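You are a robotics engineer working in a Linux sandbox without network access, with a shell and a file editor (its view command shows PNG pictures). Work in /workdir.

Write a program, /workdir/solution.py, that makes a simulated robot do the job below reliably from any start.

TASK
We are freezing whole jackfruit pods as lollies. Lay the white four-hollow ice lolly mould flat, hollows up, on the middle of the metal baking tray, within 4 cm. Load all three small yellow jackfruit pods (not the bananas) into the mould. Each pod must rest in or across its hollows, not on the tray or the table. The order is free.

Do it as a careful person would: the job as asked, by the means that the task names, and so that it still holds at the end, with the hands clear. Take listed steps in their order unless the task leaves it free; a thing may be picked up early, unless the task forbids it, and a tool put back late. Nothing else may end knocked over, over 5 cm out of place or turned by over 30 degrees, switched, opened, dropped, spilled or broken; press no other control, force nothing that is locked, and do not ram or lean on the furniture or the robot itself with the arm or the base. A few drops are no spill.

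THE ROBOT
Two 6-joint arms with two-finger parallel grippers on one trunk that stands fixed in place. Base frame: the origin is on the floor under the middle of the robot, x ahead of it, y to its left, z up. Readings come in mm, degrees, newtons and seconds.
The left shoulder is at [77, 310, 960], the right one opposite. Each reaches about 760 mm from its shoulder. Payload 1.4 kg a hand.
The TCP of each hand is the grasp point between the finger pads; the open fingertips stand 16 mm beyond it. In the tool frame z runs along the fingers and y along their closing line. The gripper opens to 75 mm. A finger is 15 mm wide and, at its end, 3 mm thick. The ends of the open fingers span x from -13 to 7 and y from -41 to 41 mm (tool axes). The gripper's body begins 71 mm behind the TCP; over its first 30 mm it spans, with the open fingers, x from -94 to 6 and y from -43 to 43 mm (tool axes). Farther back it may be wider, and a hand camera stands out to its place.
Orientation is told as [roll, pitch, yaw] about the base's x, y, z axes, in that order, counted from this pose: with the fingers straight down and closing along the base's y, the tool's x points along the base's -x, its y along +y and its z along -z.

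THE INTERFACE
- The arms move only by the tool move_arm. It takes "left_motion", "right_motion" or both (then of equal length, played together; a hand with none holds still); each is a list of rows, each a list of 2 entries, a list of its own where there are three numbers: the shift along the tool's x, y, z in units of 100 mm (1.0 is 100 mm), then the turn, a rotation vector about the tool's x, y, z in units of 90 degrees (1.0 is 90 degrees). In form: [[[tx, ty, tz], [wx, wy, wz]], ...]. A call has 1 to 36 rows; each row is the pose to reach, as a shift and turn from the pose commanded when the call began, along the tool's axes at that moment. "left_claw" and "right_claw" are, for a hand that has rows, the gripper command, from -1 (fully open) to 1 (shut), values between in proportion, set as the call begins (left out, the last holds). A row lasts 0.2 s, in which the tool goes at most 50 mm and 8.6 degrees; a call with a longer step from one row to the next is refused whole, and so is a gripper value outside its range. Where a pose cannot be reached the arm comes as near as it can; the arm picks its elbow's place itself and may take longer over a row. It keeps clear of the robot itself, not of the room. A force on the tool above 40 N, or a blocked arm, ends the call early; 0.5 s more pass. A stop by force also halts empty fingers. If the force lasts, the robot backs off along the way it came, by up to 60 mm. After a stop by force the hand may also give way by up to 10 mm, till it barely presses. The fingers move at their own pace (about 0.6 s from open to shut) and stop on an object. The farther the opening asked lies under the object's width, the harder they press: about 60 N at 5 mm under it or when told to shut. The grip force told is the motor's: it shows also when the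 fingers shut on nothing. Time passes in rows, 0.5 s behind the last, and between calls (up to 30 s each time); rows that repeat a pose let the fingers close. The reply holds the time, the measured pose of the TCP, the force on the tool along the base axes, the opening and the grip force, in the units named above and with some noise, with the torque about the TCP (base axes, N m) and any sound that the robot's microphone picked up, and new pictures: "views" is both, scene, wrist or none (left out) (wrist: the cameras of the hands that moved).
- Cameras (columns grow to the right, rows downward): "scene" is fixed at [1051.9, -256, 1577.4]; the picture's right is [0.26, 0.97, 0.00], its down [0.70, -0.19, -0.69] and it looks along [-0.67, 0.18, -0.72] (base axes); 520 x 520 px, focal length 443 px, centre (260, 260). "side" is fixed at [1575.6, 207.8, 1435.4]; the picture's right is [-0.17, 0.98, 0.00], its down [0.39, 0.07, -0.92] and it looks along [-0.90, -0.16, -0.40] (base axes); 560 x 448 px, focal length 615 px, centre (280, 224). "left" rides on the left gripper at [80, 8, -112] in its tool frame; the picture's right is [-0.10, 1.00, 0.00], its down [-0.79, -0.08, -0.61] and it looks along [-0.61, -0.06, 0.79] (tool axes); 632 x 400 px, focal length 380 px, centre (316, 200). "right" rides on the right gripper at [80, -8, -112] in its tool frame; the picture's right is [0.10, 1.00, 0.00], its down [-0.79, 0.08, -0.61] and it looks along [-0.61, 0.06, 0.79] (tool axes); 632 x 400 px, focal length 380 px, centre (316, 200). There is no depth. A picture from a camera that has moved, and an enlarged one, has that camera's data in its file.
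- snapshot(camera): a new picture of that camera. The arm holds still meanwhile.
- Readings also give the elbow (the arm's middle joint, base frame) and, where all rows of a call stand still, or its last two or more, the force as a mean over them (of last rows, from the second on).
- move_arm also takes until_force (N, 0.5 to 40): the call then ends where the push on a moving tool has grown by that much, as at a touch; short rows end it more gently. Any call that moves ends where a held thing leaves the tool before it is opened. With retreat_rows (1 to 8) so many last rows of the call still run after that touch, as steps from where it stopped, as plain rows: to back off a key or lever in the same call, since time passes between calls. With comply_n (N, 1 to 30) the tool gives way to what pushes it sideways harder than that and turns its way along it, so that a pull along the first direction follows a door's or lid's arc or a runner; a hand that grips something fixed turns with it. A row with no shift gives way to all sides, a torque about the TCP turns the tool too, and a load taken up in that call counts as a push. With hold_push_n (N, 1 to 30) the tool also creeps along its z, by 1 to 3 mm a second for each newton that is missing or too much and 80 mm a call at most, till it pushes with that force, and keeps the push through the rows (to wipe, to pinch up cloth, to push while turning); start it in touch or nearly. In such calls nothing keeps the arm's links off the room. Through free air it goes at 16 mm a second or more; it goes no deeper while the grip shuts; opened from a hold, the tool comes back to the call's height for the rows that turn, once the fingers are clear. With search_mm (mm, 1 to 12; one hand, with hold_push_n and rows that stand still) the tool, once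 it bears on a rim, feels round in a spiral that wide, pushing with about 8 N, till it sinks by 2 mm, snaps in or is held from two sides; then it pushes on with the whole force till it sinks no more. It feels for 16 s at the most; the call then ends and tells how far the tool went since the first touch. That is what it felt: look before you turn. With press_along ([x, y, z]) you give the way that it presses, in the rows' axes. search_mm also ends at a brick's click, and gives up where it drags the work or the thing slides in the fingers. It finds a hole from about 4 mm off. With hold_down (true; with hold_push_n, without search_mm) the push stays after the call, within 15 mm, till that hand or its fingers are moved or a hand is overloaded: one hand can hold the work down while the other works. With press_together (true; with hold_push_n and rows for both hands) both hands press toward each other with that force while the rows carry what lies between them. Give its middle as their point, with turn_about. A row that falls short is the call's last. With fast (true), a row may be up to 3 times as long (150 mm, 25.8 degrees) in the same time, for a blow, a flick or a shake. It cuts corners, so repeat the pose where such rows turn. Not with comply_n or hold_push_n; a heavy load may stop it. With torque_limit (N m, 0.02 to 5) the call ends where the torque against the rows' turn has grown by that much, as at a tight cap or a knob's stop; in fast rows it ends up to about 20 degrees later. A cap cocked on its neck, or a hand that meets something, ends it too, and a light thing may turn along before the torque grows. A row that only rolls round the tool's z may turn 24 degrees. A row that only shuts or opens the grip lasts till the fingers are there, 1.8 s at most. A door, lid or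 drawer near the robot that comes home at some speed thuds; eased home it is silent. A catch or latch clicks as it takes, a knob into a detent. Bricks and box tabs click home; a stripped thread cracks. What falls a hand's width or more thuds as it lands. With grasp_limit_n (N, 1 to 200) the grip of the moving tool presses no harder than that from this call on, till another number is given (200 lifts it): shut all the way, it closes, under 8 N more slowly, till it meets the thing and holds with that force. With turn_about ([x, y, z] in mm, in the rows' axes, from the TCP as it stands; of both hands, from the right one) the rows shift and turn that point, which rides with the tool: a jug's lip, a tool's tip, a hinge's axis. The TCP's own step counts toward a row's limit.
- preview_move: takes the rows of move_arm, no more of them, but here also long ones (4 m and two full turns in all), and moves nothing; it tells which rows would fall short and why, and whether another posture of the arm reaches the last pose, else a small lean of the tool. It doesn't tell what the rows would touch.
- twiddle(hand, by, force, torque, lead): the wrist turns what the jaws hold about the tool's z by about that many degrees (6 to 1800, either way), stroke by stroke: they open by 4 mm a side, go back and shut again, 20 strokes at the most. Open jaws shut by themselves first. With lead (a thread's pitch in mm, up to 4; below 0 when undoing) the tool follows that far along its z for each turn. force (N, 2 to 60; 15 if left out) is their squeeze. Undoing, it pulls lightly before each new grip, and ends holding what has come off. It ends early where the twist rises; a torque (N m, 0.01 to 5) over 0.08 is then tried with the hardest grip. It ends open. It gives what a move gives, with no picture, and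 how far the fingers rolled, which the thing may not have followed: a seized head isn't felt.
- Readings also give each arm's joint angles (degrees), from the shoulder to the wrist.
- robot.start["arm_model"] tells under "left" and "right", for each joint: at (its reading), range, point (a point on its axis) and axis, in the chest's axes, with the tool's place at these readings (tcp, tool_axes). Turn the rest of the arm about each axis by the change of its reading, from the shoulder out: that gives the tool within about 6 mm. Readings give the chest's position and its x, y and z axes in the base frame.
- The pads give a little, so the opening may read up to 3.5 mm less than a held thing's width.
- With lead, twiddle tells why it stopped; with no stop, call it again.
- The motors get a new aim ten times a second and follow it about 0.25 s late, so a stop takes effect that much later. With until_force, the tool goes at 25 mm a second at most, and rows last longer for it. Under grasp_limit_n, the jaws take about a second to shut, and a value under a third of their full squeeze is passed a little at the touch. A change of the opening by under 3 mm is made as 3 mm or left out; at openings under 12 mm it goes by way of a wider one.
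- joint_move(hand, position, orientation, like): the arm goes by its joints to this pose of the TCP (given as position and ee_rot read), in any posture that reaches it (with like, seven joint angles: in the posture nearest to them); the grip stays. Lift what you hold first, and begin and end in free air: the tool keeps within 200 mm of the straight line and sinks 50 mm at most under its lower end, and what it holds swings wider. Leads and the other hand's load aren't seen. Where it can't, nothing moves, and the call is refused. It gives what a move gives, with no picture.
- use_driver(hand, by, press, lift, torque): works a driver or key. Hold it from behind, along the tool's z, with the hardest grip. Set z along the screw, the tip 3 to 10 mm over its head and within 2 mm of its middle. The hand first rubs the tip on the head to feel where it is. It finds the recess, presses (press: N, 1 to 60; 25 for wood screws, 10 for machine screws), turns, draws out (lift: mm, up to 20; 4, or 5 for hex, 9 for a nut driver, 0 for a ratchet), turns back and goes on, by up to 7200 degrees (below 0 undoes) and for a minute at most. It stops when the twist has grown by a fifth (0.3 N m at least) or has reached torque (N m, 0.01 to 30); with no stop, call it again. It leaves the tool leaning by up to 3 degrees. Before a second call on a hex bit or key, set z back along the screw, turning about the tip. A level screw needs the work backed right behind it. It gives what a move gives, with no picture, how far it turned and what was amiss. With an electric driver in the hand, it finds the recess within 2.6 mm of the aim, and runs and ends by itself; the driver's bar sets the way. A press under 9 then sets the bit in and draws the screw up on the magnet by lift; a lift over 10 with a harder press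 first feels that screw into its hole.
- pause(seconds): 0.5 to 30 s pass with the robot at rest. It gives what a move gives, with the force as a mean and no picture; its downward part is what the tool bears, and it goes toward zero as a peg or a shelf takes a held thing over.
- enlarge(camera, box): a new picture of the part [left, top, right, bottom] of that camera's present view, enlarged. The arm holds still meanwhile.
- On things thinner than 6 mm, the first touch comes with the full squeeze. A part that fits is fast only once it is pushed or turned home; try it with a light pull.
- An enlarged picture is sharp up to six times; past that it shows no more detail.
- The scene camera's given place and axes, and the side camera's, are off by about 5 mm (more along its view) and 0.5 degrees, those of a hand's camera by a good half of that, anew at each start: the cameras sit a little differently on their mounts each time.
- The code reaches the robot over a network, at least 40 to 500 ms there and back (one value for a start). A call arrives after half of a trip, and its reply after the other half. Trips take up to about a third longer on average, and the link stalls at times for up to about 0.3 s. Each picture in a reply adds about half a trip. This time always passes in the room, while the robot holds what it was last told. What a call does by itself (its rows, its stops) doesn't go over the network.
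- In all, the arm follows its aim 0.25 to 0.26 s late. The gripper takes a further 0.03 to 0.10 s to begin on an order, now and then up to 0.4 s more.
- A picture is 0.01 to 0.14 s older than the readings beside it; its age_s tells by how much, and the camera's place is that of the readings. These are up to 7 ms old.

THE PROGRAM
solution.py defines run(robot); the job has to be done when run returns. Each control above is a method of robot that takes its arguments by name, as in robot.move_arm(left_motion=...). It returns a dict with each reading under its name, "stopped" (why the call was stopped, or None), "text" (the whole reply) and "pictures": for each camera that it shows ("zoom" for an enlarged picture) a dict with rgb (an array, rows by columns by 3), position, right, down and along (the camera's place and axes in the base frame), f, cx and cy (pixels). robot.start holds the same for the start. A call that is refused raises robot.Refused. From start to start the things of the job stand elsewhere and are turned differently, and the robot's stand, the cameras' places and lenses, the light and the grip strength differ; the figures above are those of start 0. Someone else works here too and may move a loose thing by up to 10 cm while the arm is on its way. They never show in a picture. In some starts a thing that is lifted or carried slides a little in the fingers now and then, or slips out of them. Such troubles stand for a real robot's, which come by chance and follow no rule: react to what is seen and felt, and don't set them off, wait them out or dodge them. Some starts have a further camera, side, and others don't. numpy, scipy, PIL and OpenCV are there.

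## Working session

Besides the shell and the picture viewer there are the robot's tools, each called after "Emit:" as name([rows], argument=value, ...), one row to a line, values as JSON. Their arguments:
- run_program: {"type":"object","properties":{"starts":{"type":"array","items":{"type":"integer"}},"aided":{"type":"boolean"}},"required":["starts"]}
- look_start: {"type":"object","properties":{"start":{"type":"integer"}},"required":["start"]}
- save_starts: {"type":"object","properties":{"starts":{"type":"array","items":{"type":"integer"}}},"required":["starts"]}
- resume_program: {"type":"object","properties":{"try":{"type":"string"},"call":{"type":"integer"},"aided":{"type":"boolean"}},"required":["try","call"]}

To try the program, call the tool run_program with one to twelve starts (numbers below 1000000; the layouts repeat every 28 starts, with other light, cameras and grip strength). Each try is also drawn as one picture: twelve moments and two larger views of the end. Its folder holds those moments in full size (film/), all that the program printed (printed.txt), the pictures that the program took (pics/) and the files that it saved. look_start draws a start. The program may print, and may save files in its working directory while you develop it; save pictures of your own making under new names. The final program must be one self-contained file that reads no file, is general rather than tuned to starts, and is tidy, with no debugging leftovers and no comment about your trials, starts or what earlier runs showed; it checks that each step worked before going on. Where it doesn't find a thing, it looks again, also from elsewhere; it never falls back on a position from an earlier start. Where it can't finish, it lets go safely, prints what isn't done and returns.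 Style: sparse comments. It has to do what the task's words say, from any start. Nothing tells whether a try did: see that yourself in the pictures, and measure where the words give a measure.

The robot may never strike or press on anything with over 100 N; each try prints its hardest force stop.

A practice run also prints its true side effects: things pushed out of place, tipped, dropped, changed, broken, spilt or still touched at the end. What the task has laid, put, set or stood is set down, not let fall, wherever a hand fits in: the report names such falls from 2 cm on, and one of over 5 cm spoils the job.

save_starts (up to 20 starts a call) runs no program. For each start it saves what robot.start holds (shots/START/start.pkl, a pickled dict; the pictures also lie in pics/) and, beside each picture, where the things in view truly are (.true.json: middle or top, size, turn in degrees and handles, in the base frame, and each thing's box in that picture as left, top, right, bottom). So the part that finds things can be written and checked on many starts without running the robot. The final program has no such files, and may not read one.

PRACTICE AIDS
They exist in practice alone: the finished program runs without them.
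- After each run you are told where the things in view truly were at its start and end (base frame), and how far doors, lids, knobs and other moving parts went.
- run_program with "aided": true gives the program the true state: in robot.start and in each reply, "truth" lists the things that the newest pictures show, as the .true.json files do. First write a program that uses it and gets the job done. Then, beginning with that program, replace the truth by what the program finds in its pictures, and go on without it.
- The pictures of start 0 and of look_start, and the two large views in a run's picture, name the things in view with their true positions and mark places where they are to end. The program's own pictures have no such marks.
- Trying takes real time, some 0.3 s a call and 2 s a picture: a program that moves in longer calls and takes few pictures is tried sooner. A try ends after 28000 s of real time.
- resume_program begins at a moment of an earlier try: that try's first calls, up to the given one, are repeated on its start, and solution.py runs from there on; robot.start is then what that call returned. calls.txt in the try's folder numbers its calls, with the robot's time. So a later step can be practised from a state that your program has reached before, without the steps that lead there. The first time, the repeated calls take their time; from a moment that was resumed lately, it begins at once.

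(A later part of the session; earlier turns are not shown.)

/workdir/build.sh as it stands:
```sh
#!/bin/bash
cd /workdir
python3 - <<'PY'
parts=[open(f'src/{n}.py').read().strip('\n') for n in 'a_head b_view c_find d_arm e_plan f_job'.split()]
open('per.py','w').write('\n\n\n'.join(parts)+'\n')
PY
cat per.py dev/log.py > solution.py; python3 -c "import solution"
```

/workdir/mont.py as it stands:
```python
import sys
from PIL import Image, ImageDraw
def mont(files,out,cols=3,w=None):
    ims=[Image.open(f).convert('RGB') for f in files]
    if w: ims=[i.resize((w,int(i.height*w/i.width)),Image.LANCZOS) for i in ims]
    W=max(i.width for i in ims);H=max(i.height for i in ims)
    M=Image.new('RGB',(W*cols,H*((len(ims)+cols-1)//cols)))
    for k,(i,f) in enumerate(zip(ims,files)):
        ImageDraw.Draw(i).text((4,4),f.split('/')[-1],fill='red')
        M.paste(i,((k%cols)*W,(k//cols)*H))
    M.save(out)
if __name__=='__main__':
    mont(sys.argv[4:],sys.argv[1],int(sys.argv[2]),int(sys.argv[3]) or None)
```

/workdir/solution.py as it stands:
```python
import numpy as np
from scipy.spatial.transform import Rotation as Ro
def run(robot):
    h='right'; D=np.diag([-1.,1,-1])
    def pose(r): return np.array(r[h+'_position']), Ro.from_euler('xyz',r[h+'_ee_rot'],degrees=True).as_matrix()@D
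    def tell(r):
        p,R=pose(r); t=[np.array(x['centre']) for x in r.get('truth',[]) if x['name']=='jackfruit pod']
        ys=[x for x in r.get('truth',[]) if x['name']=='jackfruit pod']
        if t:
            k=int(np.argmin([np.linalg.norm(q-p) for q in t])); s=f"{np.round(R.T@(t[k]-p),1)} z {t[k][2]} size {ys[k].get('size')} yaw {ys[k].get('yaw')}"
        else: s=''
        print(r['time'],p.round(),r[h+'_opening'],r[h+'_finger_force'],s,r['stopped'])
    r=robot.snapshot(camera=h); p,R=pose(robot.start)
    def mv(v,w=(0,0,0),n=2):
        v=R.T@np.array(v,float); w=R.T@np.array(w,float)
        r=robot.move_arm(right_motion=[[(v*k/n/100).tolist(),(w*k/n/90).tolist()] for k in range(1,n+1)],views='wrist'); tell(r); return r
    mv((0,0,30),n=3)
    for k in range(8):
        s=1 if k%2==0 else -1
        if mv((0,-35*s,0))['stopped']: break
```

Emit:
resume_program(try="016_start134", call=98, aided=true)

```text
start 134: the program ran to its end; ended at 158 s after 10 calls; force stops 0; side effects: pod is still touched; picture: runs/017_start134/film.png
truly, at the start (base frame, mm): ice lolly mould middle [601.0, 200.0, 813.0], turned -90.0 degrees; tray top [580.0, -150.0, 804.0], turned -90.0 degrees; jackfruit pod middle [489.0, -387.0, 810.0], turned 0.0 degrees; jackfruit pod middle [468.0, 111.0, 810.0], turned -90.0 degrees; jackfruit pod middle [509.0, -480.0, 811.0], turned 0.0 degrees; baking tray middle [580.0, -150.0, 809.0], turned -90.0 degrees
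truly, at the end (base frame, mm): ice lolly mould middle [586.0, -153.0, 817.0], turned -90.0 degrees; tray top [580.0, -150.0, 804.0], turned -90.0 degrees; jackfruit pod middle [605.0, -182.0, 816.0], turned 8.0 degrees; jackfruit pod middle [467.0, 110.0, 837.0], turned -86.0 degrees; jackfruit pod middle [509.0, -480.0, 811.0], turned 0.0 degrees; baking tray middle [580.0, -150.0, 809.0], turned -90.0 degrees; cutlery drawer middle [657.0, 245.0, 698.0], slid to 0.0 (shut 0.0, open 340.0); spoon middle [869.0, 146.0, 857.0], turned -50.0 degrees; bowl middle [902.0, 107.0, 837.0], turned -90.0 degrees; dial middle [770.0, 420.0, 848.0], turned to 0.0 degrees (shut 0.0, open 355.0); kitchen timer middle [770.0, 420.0, 817.0], turned -102.0 degrees
truly, parts that move: cutlery drawer slides from 0 (shut) to 340 (open) mm: 0 at the start, 0 to 0 on the way, 0 at the end; dial turns from 0 (shut) to 355 (open) degrees: 0 at the start, 0 to 0 on the way, 0 at the end; linen drawer slides from 0 (shut) to 340 (open) mm: 0 at the start, 0 to 0 on the way, 0 at the end
148.5 [458. 101. 839.] 31.2 7.2 [ 3.4 -2.7 20.8] z 820.0 size [54.0, 36.0, 20.0] yaw -86.0 None
149.7 [459.  67. 841.] 31.3 7.6 [ 3.1 -1.6 20.5] z 822.0 size [54.0, 36.0, 20.0] yaw -87.0 None
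150.9 [462. 103. 854.] 31.3 7.4 [ 4.3 -4.6 19.1] z 836.0 size [54.0, 36.0, 20.0] yaw -85.0 None
152.1 [459.  67. 841.] 31.3 7.5 [ 2.9 -1.8 20.6] z 822.0 size [54.0, 36.0, 20.0] yaw -87.0 None
153.3 [463. 102. 853.] 31.3 6.9 [ 3.7 -3.9 18.7] z 836.0 size [54.0, 36.0, 20.0] yaw -86.0 None
154.5 [459.  67. 839.] 31.3 7.5 [ 3.1 -2.1 20.1] z 821.0 size [54.0, 36.0, 20.0] yaw -87.0 None
155.7 [463. 102. 853.] 31.3 7.5 [ 3.8 -4.5 18.3] z 836.0 size [54.0, 36.0, 20.0] yaw -86.0 None
156.9 [459.  67. 839.] 31.3 7.3 [ 3.2 -2.3 19.5] z 821.0 size [54.0, 36.0, 20.0] yaw -87.0 None
158.1 [462. 102. 854.] 31.3 8.0 [ 3.  -4.1 18.4] z 837.0 size [54.0, 36.0, 20.0] yaw -86.0 None
```

Emit:
resume_program(try="016_start134", call=195, aided=true)

```text
start 134: the program ran to its end; ended at 298 s after 10 calls; force stops 0; side effects: pod was dropped, not set down; jackfruit pod was let fall 6 cm into its place; picture: runs/018_start134/film.png
truly, at the start (base frame, mm): ice lolly mould middle [601.0, 200.0, 813.0], turned -90.0 degrees; tray top [580.0, -150.0, 804.0], turned -90.0 degrees; jackfruit pod middle [489.0, -387.0, 810.0], turned 0.0 degrees; jackfruit pod middle [468.0, 111.0, 810.0], turned -90.0 degrees; jackfruit pod middle [509.0, -480.0, 811.0], turned 0.0 degrees; baking tray middle [580.0, -150.0, 809.0], turned -90.0 degrees
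truly, at the end (base frame, mm): ice lolly mould middle [586.0, -153.0, 817.0], turned -90.0 degrees; tray top [580.0, -150.0, 804.0], turned -90.0 degrees; jackfruit pod middle [605.0, -181.0, 816.0], turned 9.0 degrees; jackfruit pod middle [512.0, 45.0, 810.0], turned -168.0 degrees; jackfruit pod middle [509.0, -478.0, 811.0], turned -2.0 degrees; baking tray middle [580.0, -150.0, 809.0], turned -90.0 degrees; cutlery drawer middle [657.0, 245.0, 698.0], slid to 0.0 (shut 0.0, open 340.0); spoon middle [869.0, 146.0, 857.0], turned -50.0 degrees; bowl middle [902.0, 107.0, 837.0], turned -90.0 degrees; dial middle [770.0, 420.0, 848.0], turned to 0.0 degrees (shut 0.0, open 355.0); kitchen timer middle [770.0, 420.0, 817.0], turned -102.0 degrees
truly, parts that move: cutlery drawer slides from 0 (shut) to 340 (open) mm: 0 at the start, 0 to 0 on the way, 0 at the end; dial turns from 0 (shut) to 355 (open) degrees: 0 at the start, 0 to 0 on the way, 0 at the end
288.1 [464.  87. 850.] 0.0 11.4 [ 28.3 -64.7  25.6] z 810.0 size [54.0, 36.0, 20.0] yaw -168.0 None
289.3 [465.  54. 851.] 0.0 10.9 [  4.2 -47.3  41.7] z 810.0 size [54.0, 36.0, 20.0] yaw -168.0 None
290.5 [469.  88. 864.] 0.0 11.1 [ 39.7 -61.8  35.8] z 810.0 size [54.0, 36.0, 20.0] yaw -168.0 None
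291.7 [466.  54. 852.] 0.0 11.5 [  4.7 -46.3  41.8] z 810.0 size [54.0, 36.0, 20.0] yaw -168.0 None
292.9 [468.  89. 863.] 0.0 10.9 [ 38.6 -63.   34.9] z 810.0 size [54.0, 36.0, 20.0] yaw -168.0 None
294.1 [465.  54. 850.] 0.0 11.2 [  3.5 -46.9  40.8] z 810.0 size [54.0, 36.0, 20.0] yaw -168.0 None
295.3 [469.  88. 864.] 0.0 11.2 [ 39.6 -62.   35.6] z 810.0 size [54.0, 36.0, 20.0] yaw -168.0 None
296.5 [465.  54. 852.] 0.0 11.2 [  4.8 -47.   41.9] z 810.0 size [54.0, 36.0, 20.0] yaw -168.0 None
297.9 [467.  87. 863.] 0.0 11.5 [ 37.6 -62.7  35.5] z 810.0 size [54.0, 36.0, 20.0] yaw -168.0 None
```

```bash
cd /workdir && ./build.sh; grep -E 'survey|touch|grip|RAISED|SHORT|next_step|empty' runs/016_start116/notes.txt | cut -c1-200 | tail -8; ls runs/016_start116/pics | tail -4;  ls runs/016_start112/pics | tail -4; grep -E 'survey|touch|grip|RAISED|SHORT|next_step|empty' runs/016_start112/notes.txt | cut -c1-200 | tail -18
```

```text
329 go right [ 590.7 -193.7  841.5] yaw -0.4 tilt 21.1 miss [-0.6  0.7  5.6] open 34.3 lag -15.4 SHORT
352 empty right True 12.9
367 survey ===== off 29.2 loose 1 loaded [[7.0, -93.0, 1.0], [8.0, -32.0, -1.0]] rel [ 2.  -3.5]
368 next_step POD right cost 124 grasp [442.5 170.  821.3] yaw 76.2 tilt 36.0 o62 release [565.9 -62.5 843.7] yaw -0.5 tilt 27.0 True
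392 touch_down right 823.9 force [5.9, 4.4, 6.2]
406 grip right 32.6
450 empty right True 10.9
465 survey ===== off 29.4 loose 0 loaded [[-18.0, 30.0, -3.0], [8.0, -93.0, 1.0], [8.0, -32.0, -0.0]] rel [ 1.8 -3.6]
244_zoom.json
244_zoom.png
245_zoom.json
245_zoom.png
257_zoom.json
257_zoom.png
258_zoom.json
258_zoom.png
324 go RAISED Setback('the right hand lost what it held')
325 move_pod RAISED Setback('the right hand lost what it held')
340 survey ===== off 26.7 loose 1 loaded [[4.0, -92.0, -3.0], [4.0, -33.0, -3.0]] rel [4.5 2.8]
341 next_step POD right cost 190 grasp [463.3  98.4 821.5] yaw 14.6 tilt 33.0 o62 release [547.2 -63.8 843.7] yaw 0.2 tilt 27.0 True
359 go right [464.1  93.3 821.5] yaw 6.1 tilt 33.0 miss [ 1.2  4.6 15.5] open 61.9 lag -28.1 SHORT
361 touch_down right 837.6 force [-6.0, -4.7, 2.0]
362 move_pod RAISED Setback('the fingers do not get down beside the pod')
376 survey ===== off 26.7 loose 1 loaded [[4.0, -92.0, -3.0], [4.0, -33.0, -3.0]] rel [4.4 2.7]
377 next_step POD left cost 196 grasp [472.  105.6 821.7] yaw -92.9 tilt 18.0 o75.0 release [547.3   6.2 843.3] yaw -77.8 tilt 36.0 True
396 go left [468.3  95.9 821.6] yaw -131.2 tilt 15.0 miss [ 2.2 -1.4 10.2] open 48.2 lag -28.6 SHORT
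398 touch_down left 832.4 force [-2.4, 0.9, 6.3]
399 move_pod RAISED Setback('the fingers do not get down beside the pod')
413 survey ===== off 26.6 loose 1 loaded [[4.0, -92.0, -3.0], [4.0, -33.0, -3.0]] rel [4.5 2.7]
414 next_step POD left cost 221 grasp [472.  105.5 821.7] yaw -93.0 tilt 18.0 o75.0 release [547.3   6.2 843.3] yaw -77.8 tilt 36.0 True
434 touch_down left 818.7 force [0.4, 0.1, 6.8]
446 grip left 54.9
480 empty left True 11.0
495 survey ===== off 27.1 loose 0 loaded [[-4.0, 87.0, 15.0], [4.0, -92.0, -3.0], [4.0, -32.0, -3.0]] rel [4.  2.6]
```

```bash
cd /workdir && python3 mont.py m.png 3 520 runs/016_start116/pics/245_zoom.png runs/016_start112/pics/258_zoom.png runs/016_start134/pics/$(ls runs/016_start134/pics | grep zoom.png | tail -1); sed -n '/^40[0-9] /,/^451 /p' runs/016_start116/notes.txt | cut -c1-170 | grep -v learn
```

```text
402 go right [466.8 174.5 824.7] yaw 79.0 tilt 42.0 miss [-1.1 -0.1 -0.4] open 61.9 lag -7.1 
403 [snapshot] 
404 shows_pod True 0.0s
406 grip right 32.6
410 go right [465.6 174.5 836.6] yaw 79.4 tilt 42.0 miss [-0.9 -0.4 -2.6] open 32.6 lag 15.1 
412 go right [480.1 143.6 854.6] yaw 69.5 tilt 40.3 miss [-3.8 -0.2  6.9] open 32.6 lag 8.3 
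414 go right [495.5 113.1 854.6] yaw 59.5 tilt 38.8 miss [-3.8 -1.2 -2.1] open 32.6 lag 10.6 
416 go right [510.9  82.6 866.9] yaw 49.4 tilt 37.3 miss [-2.  -1.   2.2] open 32.6 lag 8.5 
418 go right [526.3  52.1 866.9] yaw 39.4 tilt 35.7 miss [-2.7  0.2 -0.6] open 32.6 lag 9.2 
420 go right [541.7  21.6 866.9] yaw 29.3 tilt 34.2 miss [-2.   1.8 -1.3] open 32.6 lag 10.6 
422 go right [557.1  -8.9 866.9] yaw 19.3 tilt 32.7 miss [-2.7 -0.1  5.3] open 32.6 lag 5.3 
424 go right [572.5 -39.4 866.9] yaw 9.3 tilt 31.2 miss [-2.1  0.7  6.8] open 32.6 lag -1.5 
426 go right [587.9 -69.9 866.9] yaw -0.7 tilt 30.0 miss [-1.   0.8 -0.9] open 32.6 lag -0.7 
427 go right [587.9 -69.9 866. ] yaw -0.7 tilt 30.0 miss [-1.   0.8  0. ] open 32.6 lag -0.7 
428 [snapshot] 
429 find_mould_closely [ 601.2 -103.1  830.5] yaw -1.1 tilt 0.1 agree 0.76 seen 0.69 0.5s
431 go right [588.8 -72.4 865.7] yaw -1.0 tilt 30.1 miss [-1.8  3.2  0. ] open 32.6 lag -0.7 
436 go right [588.8 -72.4 851.7] yaw -1.0 tilt 30.1 miss [-1.6 -1.4 -2.6] open 32.6 lag -0.3 
439 go right [588.8 -72.4 839.7] yaw -1.0 tilt 30.1 miss [ 0.7  0.2 -0.7] open 32.6 lag -4.3 
440 [snapshot] 
441 find_mould_closely [ 601.2 -102.5  830.6] yaw -0.9 tilt 0.1 agree 0.72 seen 0.64 0.5s
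443 open right 40.6 35.7
445 open right 30.7 29.9
447 go right [589.2 -72.4 863.7] yaw -1.0 tilt 30.1 miss [-0.7 -0.7  0.6] open 29.9 lag 7.8 
449 open right 12 10.9
450 empty right True 10.9
451 move_pod ok
```

View /workdir/m.png

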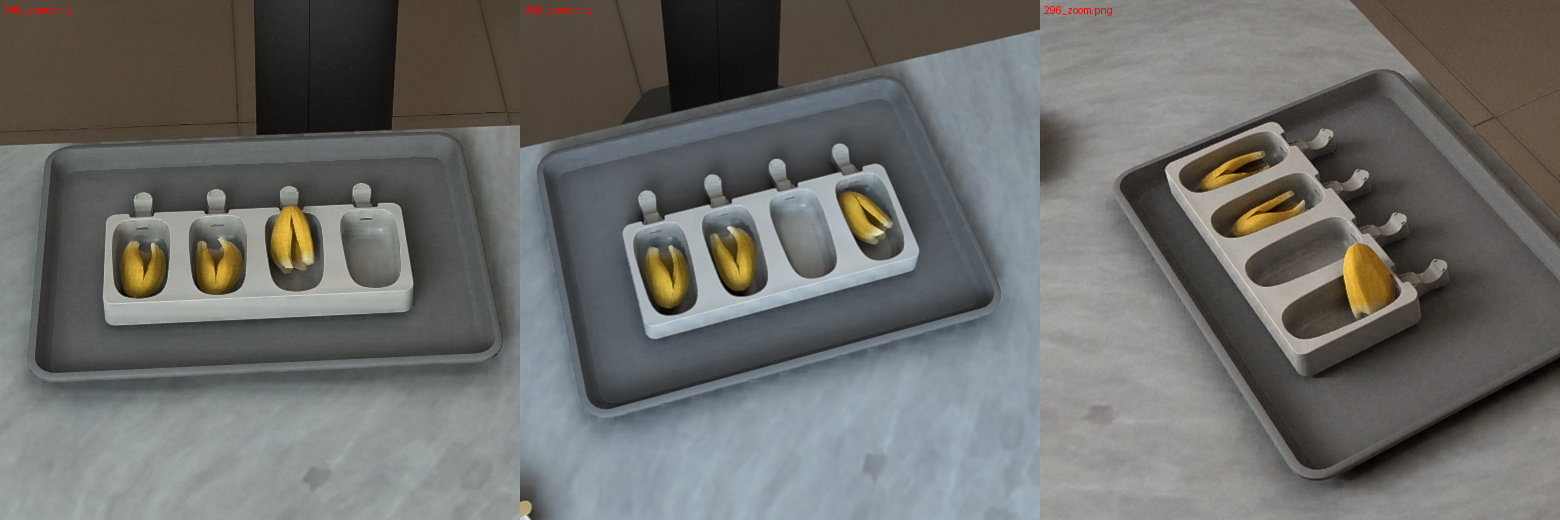

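Emit:
run_program(starts=[140,142,144,146,148,150,152,154,156,158,160,162])

```text
start 140: the program ran to its end; ended at 234 s after 181 calls; force stops 0; side effects: none; picture: runs/019_start140/film.png
truly, at the start (base frame, mm): ice lolly mould middle [551.0, 250.0, 813.0], turned -90.0 degrees; tray top [530.0, -100.0, 804.0], turned -90.0 degrees; jackfruit pod middle [439.0, -337.0, 810.0], turned 0.0 degrees; jackfruit pod middle [418.0, 161.0, 810.0], turned -90.0 degrees; jackfruit pod middle [459.0, -430.0, 811.0], turned 0.0 degrees; baking tray middle [530.0, -100.0, 809.0], turned -90.0 degrees; linen drawer middle [607.0, -295.0, 698.0], slid to 0.0 (shut 0.0, open 340.0)
truly, at the end (base frame, mm): ice lolly mould middle [541.0, -101.0, 817.0], turned -92.0 degrees; tray top [530.0, -100.0, 804.0], turned -90.0 degrees; jackfruit pod middle [560.0, -130.0, 816.0], turned 9.0 degrees; jackfruit pod middle [548.0, -72.0, 816.0], turned -171.0 degrees; jackfruit pod middle [557.0, -194.0, 816.0], turned -15.0 degrees
truly, parts that move: linen drawer slides from 0 (shut) to 340 (open) mm: 0 at the start, 0 to 0 on the way, 0 at the end; cutlery drawer slides from 0 (shut) to 340 (open) mm: 0 at the start, 0 to 0 on the way, 0 at the end; dial turns from 0 (shut) to 355 (open) degrees: 0 at the start, 0 to 0 on the way, 0 at the end
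Starting afresh: the mould is not where it was
Done: the mould is on the tray with all three pods in it.

start 142: the program ran to its end; ended at 246 s after 166 calls; force stops 0; side effects: none; picture: runs/019_start142/film.png
truly, at the start (base frame, mm): ice lolly mould middle [601.0, 300.0, 813.0], turned -90.0 degrees; tray top [580.0, -50.0, 804.0], turned -90.0 degrees; jackfruit pod middle [489.0, -287.0, 810.0], turned 0.0 degrees; jackfruit pod middle [468.0, 211.0, 810.0], turned -90.0 degrees; jackfruit pod middle [509.0, -380.0, 811.0], turned 0.0 degrees; baking tray middle [580.0, -50.0, 809.0], turned -90.0 degrees
truly, at the end (base frame, mm): ice lolly mould middle [583.0, -46.0, 817.0], turned -90.0 degrees; tray top [580.0, -50.0, 804.0], turned -90.0 degrees; jackfruit pod middle [604.0, -75.0, 816.0], turned 13.0 degrees; jackfruit pod middle [596.0, 43.0, 815.0], turned -169.0 degrees; jackfruit pod middle [604.0, -139.0, 816.0], turned -9.0 degrees
truly, parts that move: cutlery drawer slides from 0 (shut) to 340 (open) mm: 0 at the start, 0 to 0 on the way, 0 at the end; dial turns from 0 (shut) to 355 (open) degrees: 0 at the start, 0 to 0 on the way, 0 at the end; linen drawer slides from 0 (shut) to 340 (open) mm: 0 at the start, 0 to 0 on the way, 0 at the end
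Done: the mould is on the tray with all three pods in it.

start 144: the program ran to its end; ended at 297 s after 194 calls; force stops 0; side effects: none; picture: runs/019_start144/film.png
truly, at the start (base frame, mm): ice lolly mould middle [601.0, 250.0, 813.0], turned -90.0 degrees; tray top [580.0, -100.0, 804.0], turned -90.0 degrees; jackfruit pod middle [489.0, -337.0, 810.0], turned 0.0 degrees; jackfruit pod middle [468.0, 161.0, 810.0], turned -90.0 degrees; jackfruit pod middle [509.0, -430.0, 811.0], turned 0.0 degrees; baking tray middle [580.0, -100.0, 809.0], turned -90.0 degrees; linen drawer middle [657.0, -295.0, 698.0], slid to 0.0 (shut 0.0, open 340.0)
truly, at the end (base frame, mm): ice lolly mould middle [589.0, -101.0, 817.0], turned -91.0 degrees; tray top [580.0, -100.0, 804.0], turned -90.0 degrees; jackfruit pod middle [606.0, -131.0, 816.0], turned 4.0 degrees; jackfruit pod middle [587.0, -75.0, 825.0], turned -172.0 degrees; jackfruit pod middle [606.0, -194.0, 816.0], turned -10.0 degrees
truly, parts that move: linen drawer slides from 0 (shut) to 340 (open) mm: 0 at the start, 0 to 0 on the way, 0 at the end; cutlery drawer slides from 0 (shut) to 340 (open) mm: 0 at the start, 0 to 0 on the way, 0 at the end; dial turns from 0 (shut) to 355 (open) degrees: 0 at the start, 0 to 0 on the way, 0 at the end
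Starting afresh: the left hand lost what it held
Done: the mould is on the tray with all three pods in it.

start 146: the program ran to its end; ended at 503 s after 306 calls; force stops 0; side effects: none; picture: runs/019_start146/film.png
truly, at the start (base frame, mm): ice lolly mould middle [651.0, 200.0, 813.0], turned -90.0 degrees; tray top [630.0, -150.0, 804.0], turned -90.0 degrees; jackfruit pod middle [539.0, -387.0, 810.0], turned 0.0 degrees; jackfruit pod middle [518.0, 111.0, 810.0], turned -90.0 degrees; jackfruit pod middle [559.0, -480.0, 811.0], turned 0.0 degrees; baking tray middle [630.0, -150.0, 809.0], turned -90.0 degrees
truly, at the end (base frame, mm): ice lolly mould middle [644.0, -153.0, 817.0], turned -95.0 degrees; tray top [630.0, -150.0, 804.0], turned -90.0 degrees; jackfruit pod middle [665.0, -184.0, 816.0], turned 8.0 degrees; jackfruit pod middle [657.0, -128.0, 815.0], turned -158.0 degrees; jackfruit pod middle [659.0, -248.0, 816.0], turned -12.0 degrees
truly, parts that move: cutlery drawer slides from 0 (shut) to 340 (open) mm: 0 at the start, 0 to 0 on the way, 0 at the end; dial turns from 0 (shut) to 355 (open) degrees: 0 at the start, 0 to 0 on the way, 0 at the end; linen drawer slides from 0 (shut) to 340 (open) mm: 0 at the start, 0 to 0 on the way, 0 at the end
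Done: the mould is on the tray with all three pods in it.

start 148: the program ran to its end; ended at 275 s after 191 calls; force stops 0; side effects: none; picture: runs/019_start148/film.png
truly, at the start (base frame, mm): ice lolly mould middle [551.0, 250.0, 813.0], turned -90.0 degrees; tray top [530.0, -100.0, 804.0], turned -90.0 degrees; jackfruit pod middle [439.0, -337.0, 810.0], turned 0.0 degrees; jackfruit pod middle [418.0, 161.0, 810.0], turned -90.0 degrees; jackfruit pod middle [459.0, -430.0, 811.0], turned 0.0 degrees; baking tray middle [530.0, -100.0, 809.0], turned -90.0 degrees; linen drawer middle [607.0, -295.0, 698.0], slid to 0.0 (shut 0.0, open 340.0)
truly, at the end (base frame, mm): ice lolly mould middle [541.0, -100.0, 817.0], turned -90.0 degrees; tray top [530.0, -100.0, 804.0], turned -90.0 degrees; jackfruit pod middle [561.0, -129.0, 816.0], turned 12.0 degrees; jackfruit pod middle [546.0, -71.0, 818.0], turned -170.0 degrees; jackfruit pod middle [560.0, -192.0, 816.0], turned -11.0 degrees
truly, parts that move: linen drawer slides from 0 (shut) to 340 (open) mm: 0 at the start, 0 to 0 on the way, 0 at the end; cutlery drawer slides from 0 (shut) to 340 (open) mm: 0 at the start, 0 to 0 on the way, 0 at the end; dial turns from 0 (shut) to 355 (open) degrees: 0 at the start, 0 to 0 on the way, 0 at the end
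Done: the mould is on the tray with all three pods in it.

start 150: the program ran to its end; ended at 233 s after 171 calls; force stops 0; side effects: none; picture: runs/019_start150/film.png
truly, at the start (base frame, mm): ice lolly mould middle [551.0, 250.0, 813.0], turned -90.0 degrees; tray top [530.0, -100.0, 804.0], turned -90.0 degrees; jackfruit pod middle [439.0, -337.0, 810.0], turned 0.0 degrees; jackfruit pod middle [418.0, 161.0, 810.0], turned -90.0 degrees; jackfruit pod middle [459.0, -430.0, 811.0], turned 0.0 degrees; baking tray middle [530.0, -100.0, 809.0], turned -90.0 degrees; linen drawer middle [607.0, -295.0, 698.0], slid to 0.0 (shut 0.0, open 340.0); lolly stick middle [714.0, -385.0, 821.0], turned -87.0 degrees
truly, at the end (base frame, mm): ice lolly mould middle [534.0, -98.0, 817.0], turned -90.0 degrees; tray top [530.0, -100.0, 804.0], turned -90.0 degrees; jackfruit pod middle [550.0, -127.0, 816.0], turned 6.0 degrees; jackfruit pod middle [539.0, -69.0, 815.0], turned -170.0 degrees; jackfruit pod middle [551.0, -190.0, 816.0], turned -14.0 degrees
truly, parts that move: linen drawer slides from 0 (shut) to 340 (open) mm: 0 at the start, 0 to 0 on the way, 0 at the end; cutlery drawer slides from 0 (shut) to 340 (open) mm: 0 at the start, 0 to 0 on the way, 0 at the end; dial turns from 0 (shut) to 355 (open) degrees: 0 at the start, 0 to 0 on the way, 0 at the end
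Done: the mould is on the tray with all three pods in it.

start 152: the program ran to its end; ended at 247 s after 175 calls; force stops 0; side effects: none; picture: runs/019_start152/film.png
truly, at the start (base frame, mm): ice lolly mould middle [551.0, 350.0, 813.0], turned -90.0 degrees; tray top [530.0, 0.0, 804.0], turned -90.0 degrees; jackfruit pod middle [439.0, -237.0, 810.0], turned 0.0 degrees; jackfruit pod middle [418.0, 261.0, 810.0], turned -90.0 degrees; jackfruit pod middle [459.0, -330.0, 811.0], turned 0.0 degrees; baking tray middle [530.0, 0.0, 809.0], turned -90.0 degrees
truly, at the end (base frame, mm): ice lolly mould middle [532.0, 0.0, 817.0], turned -91.0 degrees; tray top [530.0, 0.0, 804.0], turned -90.0 degrees; jackfruit pod middle [553.0, -30.0, 816.0], turned 7.0 degrees; jackfruit pod middle [545.0, 89.0, 815.0], turned -169.0 degrees; jackfruit pod middle [552.0, -93.0, 816.0], turned -16.0 degrees
truly, parts that move: cutlery drawer slides from 0 (shut) to 340 (open) mm: 0 at the start, 0 to 0 on the way, 0 at the end; dial turns from 0 (shut) to 355 (open) degrees: 0 at the start, 0 to 0 on the way, 0 at the end; linen drawer slides from 0 (shut) to 340 (open) mm: 0 at the start, 0 to 0 on the way, 0 at the end
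Starting afresh: the mould is not where it was
Done: the mould is on the tray with all three pods in it.

start 154: the program ran to its end; ended at 394 s after 259 calls; force stops 0; side effects: none; picture: runs/019_start154/film.png
truly, at the start (base frame, mm): ice lolly mould middle [501.0, 400.0, 813.0], turned -90.0 degrees; tray top [480.0, 50.0, 804.0], turned -90.0 degrees; jackfruit pod middle [389.0, -187.0, 810.0], turned 0.0 degrees; jackfruit pod middle [368.0, 311.0, 810.0], turned -90.0 degrees; jackfruit pod middle [409.0, -280.0, 811.0], turned 0.0 degrees; baking tray middle [480.0, 50.0, 809.0], turned -90.0 degrees; linen drawer middle [557.0, -145.0, 698.0], slid to 0.0 (shut 0.0, open 340.0); cutlery drawer middle [557.0, 445.0, 698.0], slid to 0.0 (shut 0.0, open 340.0)
truly, at the end (base frame, mm): ice lolly mould middle [483.0, 51.0, 817.0], turned -90.0 degrees; tray top [480.0, 50.0, 804.0], turned -90.0 degrees; jackfruit pod middle [504.0, 22.0, 816.0], turned 12.0 degrees; jackfruit pod middle [496.0, 80.0, 815.0], turned -171.0 degrees; jackfruit pod middle [503.0, -41.0, 816.0], turned -14.0 degrees
truly, parts that move: linen drawer slides from 0 (shut) to 340 (open) mm: 0 at the start, 0 to 0 on the way, 0 at the end; cutlery drawer slides from 0 (shut) to 340 (open) mm: 0 at the start, 0 to 0 on the way, 0 at the end; dial turns from 0 (shut) to 355 (open) degrees: 0 at the start, 0 to 0 on the way, 0 at the end
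Starting afresh: the mould is not where it was
Done: the mould is on the tray with all three pods in it.

start 156: the program ran to its end; ended at 223 s after 165 calls; force stops 0; side effects: none; picture: runs/019_start156/film.png
truly, at the start (base frame, mm): ice lolly mould middle [551.0, 300.0, 813.0], turned -90.0 degrees; tray top [530.0, -50.0, 804.0], turned -90.0 degrees; jackfruit pod middle [439.0, -287.0, 810.0], turned 0.0 degrees; jackfruit pod middle [418.0, 211.0, 810.0], turned -90.0 degrees; jackfruit pod middle [459.0, -380.0, 811.0], turned 0.0 degrees; baking tray middle [530.0, -50.0, 809.0], turned -90.0 degrees; linen drawer middle [607.0, -245.0, 698.0], slid to 0.0 (shut 0.0, open 340.0)
truly, at the end (base frame, mm): ice lolly mould middle [535.0, -51.0, 817.0], turned -90.0 degrees; tray top [530.0, -50.0, 804.0], turned -90.0 degrees; jackfruit pod middle [558.0, -80.0, 816.0], turned 6.0 degrees; jackfruit pod middle [547.0, 39.0, 815.0], turned -168.0 degrees; jackfruit pod middle [554.0, -143.0, 816.0], turned -14.0 degrees
truly, parts that move: linen drawer slides from 0 (shut) to 340 (open) mm: 0 at the start, 0 to 0 on the way, 0 at the end; cutlery drawer slides from 0 (shut) to 340 (open) mm: 0 at the start, 0 to 0 on the way, 0 at the end; dial turns from 0 (shut) to 355 (open) degrees: 0 at the start, 0 to 0 on the way, 0 at the end
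Done: the mould is on the tray with all three pods in it.

start 158: the program ran to its end; ended at 230 s after 178 calls; force stops 0; side effects: none; picture: runs/019_start158/film.png
truly, at the start (base frame, mm): ice lolly mould middle [601.0, 250.0, 813.0], turned -90.0 degrees; tray top [580.0, -100.0, 804.0], turned -90.0 degrees; jackfruit pod middle [489.0, -337.0, 810.0], turned 0.0 degrees; jackfruit pod middle [468.0, 161.0, 810.0], turned -90.0 degrees; jackfruit pod middle [509.0, -430.0, 811.0], turned 0.0 degrees; baking tray middle [580.0, -100.0, 809.0], turned -90.0 degrees
truly, at the end (base frame, mm): ice lolly mould middle [590.0, -87.0, 817.0], turned -90.0 degrees; tray top [580.0, -100.0, 804.0], turned -90.0 degrees; jackfruit pod middle [606.0, -117.0, 816.0], turned 8.0 degrees; jackfruit pod middle [596.0, -59.0, 815.0], turned -171.0 degrees; jackfruit pod middle [610.0, -180.0, 816.0], turned -12.0 degrees
truly, parts that move: cutlery drawer slides from 0 (shut) to 340 (open) mm: 0 at the start, 0 to 0 on the way, 0 at the end; dial turns from 0 (shut) to 355 (open) degrees: 0 at the start, 0 to 0 on the way, 0 at the end; linen drawer slides from 0 (shut) to 340 (open) mm: 0 at the start, 0 to 0 on the way, 0 at the end
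Starting afresh: the mould is not where it was
Done: the mould is on the tray with all three pods in it.

start 160: the program ran to its end; ended at 218 s after 167 calls; force stops 0; side effects: none; picture: runs/019_start160/film.png
truly, at the start (base frame, mm): ice lolly mould middle [501.0, 300.0, 813.0], turned -90.0 degrees; tray top [480.0, -50.0, 804.0], turned -90.0 degrees; jackfruit pod middle [389.0, -287.0, 810.0], turned 0.0 degrees; jackfruit pod middle [368.0, 211.0, 810.0], turned -90.0 degrees; jackfruit pod middle [409.0, -380.0, 811.0], turned 0.0 degrees; baking tray middle [480.0, -50.0, 809.0], turned -90.0 degrees; linen drawer middle [557.0, -245.0, 698.0], slid to 0.0 (shut 0.0, open 340.0); cutlery drawer middle [557.0, 345.0, 698.0], slid to 0.0 (shut 0.0, open 340.0); dial middle [670.0, 520.0, 848.0], turned to 0.0 degrees (shut 0.0, open 355.0); kitchen timer middle [670.0, 520.0, 817.0], turned -102.0 degrees; lolly stick middle [664.0, -335.0, 821.0], turned -87.0 degrees
truly, at the end (base frame, mm): ice lolly mould middle [484.0, -52.0, 817.0], turned -92.0 degrees; tray top [480.0, -50.0, 804.0], turned -90.0 degrees; jackfruit pod middle [502.0, -81.0, 816.0], turned 11.0 degrees; jackfruit pod middle [500.0, 38.0, 815.0], turned -172.0 degrees; jackfruit pod middle [500.0, -145.0, 816.0], turned -12.0 degrees; dial middle [670.0, 520.0, 848.0], turned to 0.0 degrees (shut 0.0, open 355.0); kitchen timer middle [670.0, 520.0, 817.0], turned -102.0 degrees; lolly stick middle [664.0, -335.0, 821.0], turned -87.0 degrees
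truly, parts that move: linen drawer slides from 0 (shut) to 340 (open) mm: 0 at the start, 0 to 0 on the way, 0 at the end; cutlery drawer slides from 0 (shut) to 340 (open) mm: 0 at the start, 0 to 0 on the way, 0 at the end; dial turns from 0 (shut) to 355 (open) degrees: 0 at the start, 0 to 0 on the way, 0 at the end
Starting afresh: the pod is not where it was
Done: the mould is on the tray with all three pods in it.

start 162: the program ran to its end; ended at 306 s after 248 calls; force stops 0; side effects: pod on the floor; tray was pushed out of place; picture: runs/019_start162/film.png
truly, at the start (base frame, mm): ice lolly mould middle [601.0, 200.0, 813.0], turned -90.0 degrees; tray top [580.0, -150.0, 804.0], turned -90.0 degrees; jackfruit pod middle [489.0, -387.0, 810.0], turned 0.0 degrees; jackfruit pod middle [468.0, 111.0, 810.0], turned -90.0 degrees; jackfruit pod middle [509.0, -480.0, 811.0], turned 0.0 degrees; baking tray middle [580.0, -150.0, 809.0], turned -90.0 degrees; linen drawer middle [657.0, -345.0, 698.0], slid to 0.0 (shut 0.0, open 340.0)
truly, at the end (base frame, mm): ice lolly mould middle [500.0, -442.0, 817.0], turned -98.0 degrees; tray top [498.0, -443.0, 804.0], turned -98.0 degrees; jackfruit pod middle [502.0, -471.0, 816.0], turned -178.0 degrees; jackfruit pod middle [502.0, -536.0, 816.0], turned -11.0 degrees; baking tray middle [498.0, -443.0, 809.0], turned -98.0 degrees
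truly, parts that move: linen drawer slides from 0 (shut) to 340 (open) mm: 0 at the start, 0 to 0 on the way, 0 at the end; cutlery drawer slides from 0 (shut) to 340 (open) mm: 0 at the start, 0 to 0 on the way, 0 at the end; dial turns from 0 (shut) to 355 (open) degrees: 0 at the start, 0 to 0 on the way, 0 at the end
Starting afresh: the mould is not where it was
Starting afresh: the right hand lost what it held
Not done: only 2 of 3 pods are in the mould
```

```bash
cd /workdir && grep -E 'survey|touch|grip|RAISED|SHORT|next_step|empty' runs/019_start162/notes.txt | cut -c1-200; echo; grep -E 'survey|RAISED|SHORT|next_step' runs/019_start146/notes.txt | cut -c1-200
```

```text
12 survey ===== off 353.7 loose 3 loaded [] rel [ 23.5 351.3]
13 next_step MOULD left cost 157 grasp [594.9 312.2 825.9] yaw -0.1 tilt 45.0 o48 release [578.4 -39.2 829.9] yaw -0.3 tilt 45.0 False
24 lay_mould RAISED Setback('the mould is not where it was')
38 survey ===== off 359.7 loose 3 loaded [] rel [115.6 334.4]
39 next_step MOULD left cost 169 grasp [689.6 295.3 825.9] yaw -1.4 tilt 45.0 o48 release [574.4 -39.2 829.9] yaw -0.3 tilt 45.0 False
56 grip left 8.5
123 survey ===== off 310.1 loose 1 loaded [] rel [ 87.  292.1]
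124 next_step MOULD right cost 37 grasp [ 580.6 -153.2  827.3] yaw -0.8 tilt 24.0 o48 release [ 500.1 -445.8  831.3] yaw -8.3 tilt 24.0 False
144 grip right 18.2
199 survey ===== off 47.1 loose 1 loaded [] rel [-15.5   4.7]
200 next_step MOULD right cost 18 grasp [ 481.2 -440.3  831. ] yaw -7.6 tilt 12.0 o48 release [ 503.2 -446.   831. ] yaw -8.3 tilt 12.0 False
219 grip right 18.0
257 survey ===== off 29.0 loose 1 loaded [] rel [2.1 0.3]
258 next_step POD right cost 178 grasp [466.6 100.  821.5] yaw 81.7 tilt 33.0 o62 release [ 503.7 -476.1  843.6] yaw -7.9 tilt 15.0 True
278 touch_down right 821.1 force [7.2, 4.4, 6.7]
291 grip right 31.9
339 go RAISED Setback('the right hand lost what it held')
340 move_pod RAISED Setback('the right hand lost what it held')
360 survey ===== off 29.2 loose 1 loaded [[-8.0, -28.0, -2.0]] rel [1.9 0.4]
361 next_step POD right cost 166 grasp [ 469.7 -639.3  821.7] yaw -91.1 tilt 27.0 o75.0 release [ 500.  -531.2  843.8] yaw -97.9 tilt 21.0 True
384 touch_down right 819.9 force [-0.9, 0.7, 3.2]
400 grip right 54.7
448 empty right True 11.9
550 survey ===== off 29.3 loose 0 loaded [[-8.0, -27.0, -1.0], [-2.0, -93.0, 6.0]] rel [1.9 1.1]
551 next_step None

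12 survey ===== off 355.1 loose 3 loaded [] rel [ 21.7 352.9]
13 next_step MOULD left cost 243 grasp [635.5 316.9 825.1] yaw 0.0 tilt 51.0 o48 release [604.2 -24.9 829.1] yaw 6.0 tilt 51.0 False
96 survey ===== off 59.5 loose 3 loaded [] rel [-8.2 43.7]
97 next_step MOULD right cost 52 grasp [ 609.3 -107.5  831. ] yaw -2.1 tilt 33.0 o48 release [ 624.  -151.4  831. ] yaw 0.0 tilt 33.0 False
161 survey ===== off 34.4 loose 3 loaded [] rel [16.2  3.6]
162 next_step MOULD right cost 56 grasp [ 633.1 -148.6  830.8] yaw 1.3 tilt 36.0 o48 release [ 623.4 -152.   830.8] yaw 0.0 tilt 36.0 False
219 survey ===== off 39.7 loose 3 loaded [] rel [-2.  22.5]
220 next_step MOULD right cost 77 grasp [ 615.5 -130.1  831. ] yaw 0.6 tilt 33.0 o48 release [ 624.  -152.5  831. ] yaw 0.0 tilt 33.0 False
278 survey ===== off 41.0 loose 3 loaded [] rel [ 1.  28.1]
279 next_step MOULD right cost 106 grasp [ 618.  -124.   830.8] yaw 0.2 tilt 36.0 o48 release [ 623.4 -152.1  830.8] yaw 0.0 tilt 36.0 False
339 survey ===== off 40.2 loose 3 loaded [] rel [-1.5 24. ]
340 next_step POD right cost 123 grasp [ 528.4 -387.7  821.7] yaw -17.6 tilt 18.0 o62 release [ 625.8 -158.6  843.3] yaw 0.8 tilt 36.0 True
430 survey ===== off 39.9 loose 2 loaded [[6.0, -32.0, -4.0]] rel [-1.4 23.8]
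431 next_step POD right cost 149 grasp [ 548.8 -479.5  821.7] yaw 0.9 tilt 18.0 o62 release [ 627.7 -219.8  843.5] yaw 0.9 tilt 33.0 True
526 survey ===== off 39.4 loose 1 loaded [[4.0, -94.0, -2.0], [6.0, -32.0, -4.0]] rel [-1.3 23. ]
527 next_step POD right cost 155 grasp [507.3 101.4 820.4] yaw 83.3 tilt 45.0 o62 release [624.5 -98.7 843. ] yaw 0.9 tilt 39.0 True
616 survey ===== off 39.0 loose 0 loaded [[-5.0, 29.0, -5.0], [4.0, -94.0, -1.0], [6.0, -32.0, -3.0]] rel [-0.7 23.3]
617 next_step MOULD right cost 232 grasp [612.7 -12.6 829.9] yaw 0.9 tilt 45.0 o48 release [621.7 -35.8 829.9] yaw 0.0 tilt 45.0 False
668 survey ===== off 33.2 loose 0 loaded [[-5.0, 29.0, -2.0], [5.0, -94.0, -1.0], [6.0, -32.0, -2.0]] rel [15.1 -2. ]
```

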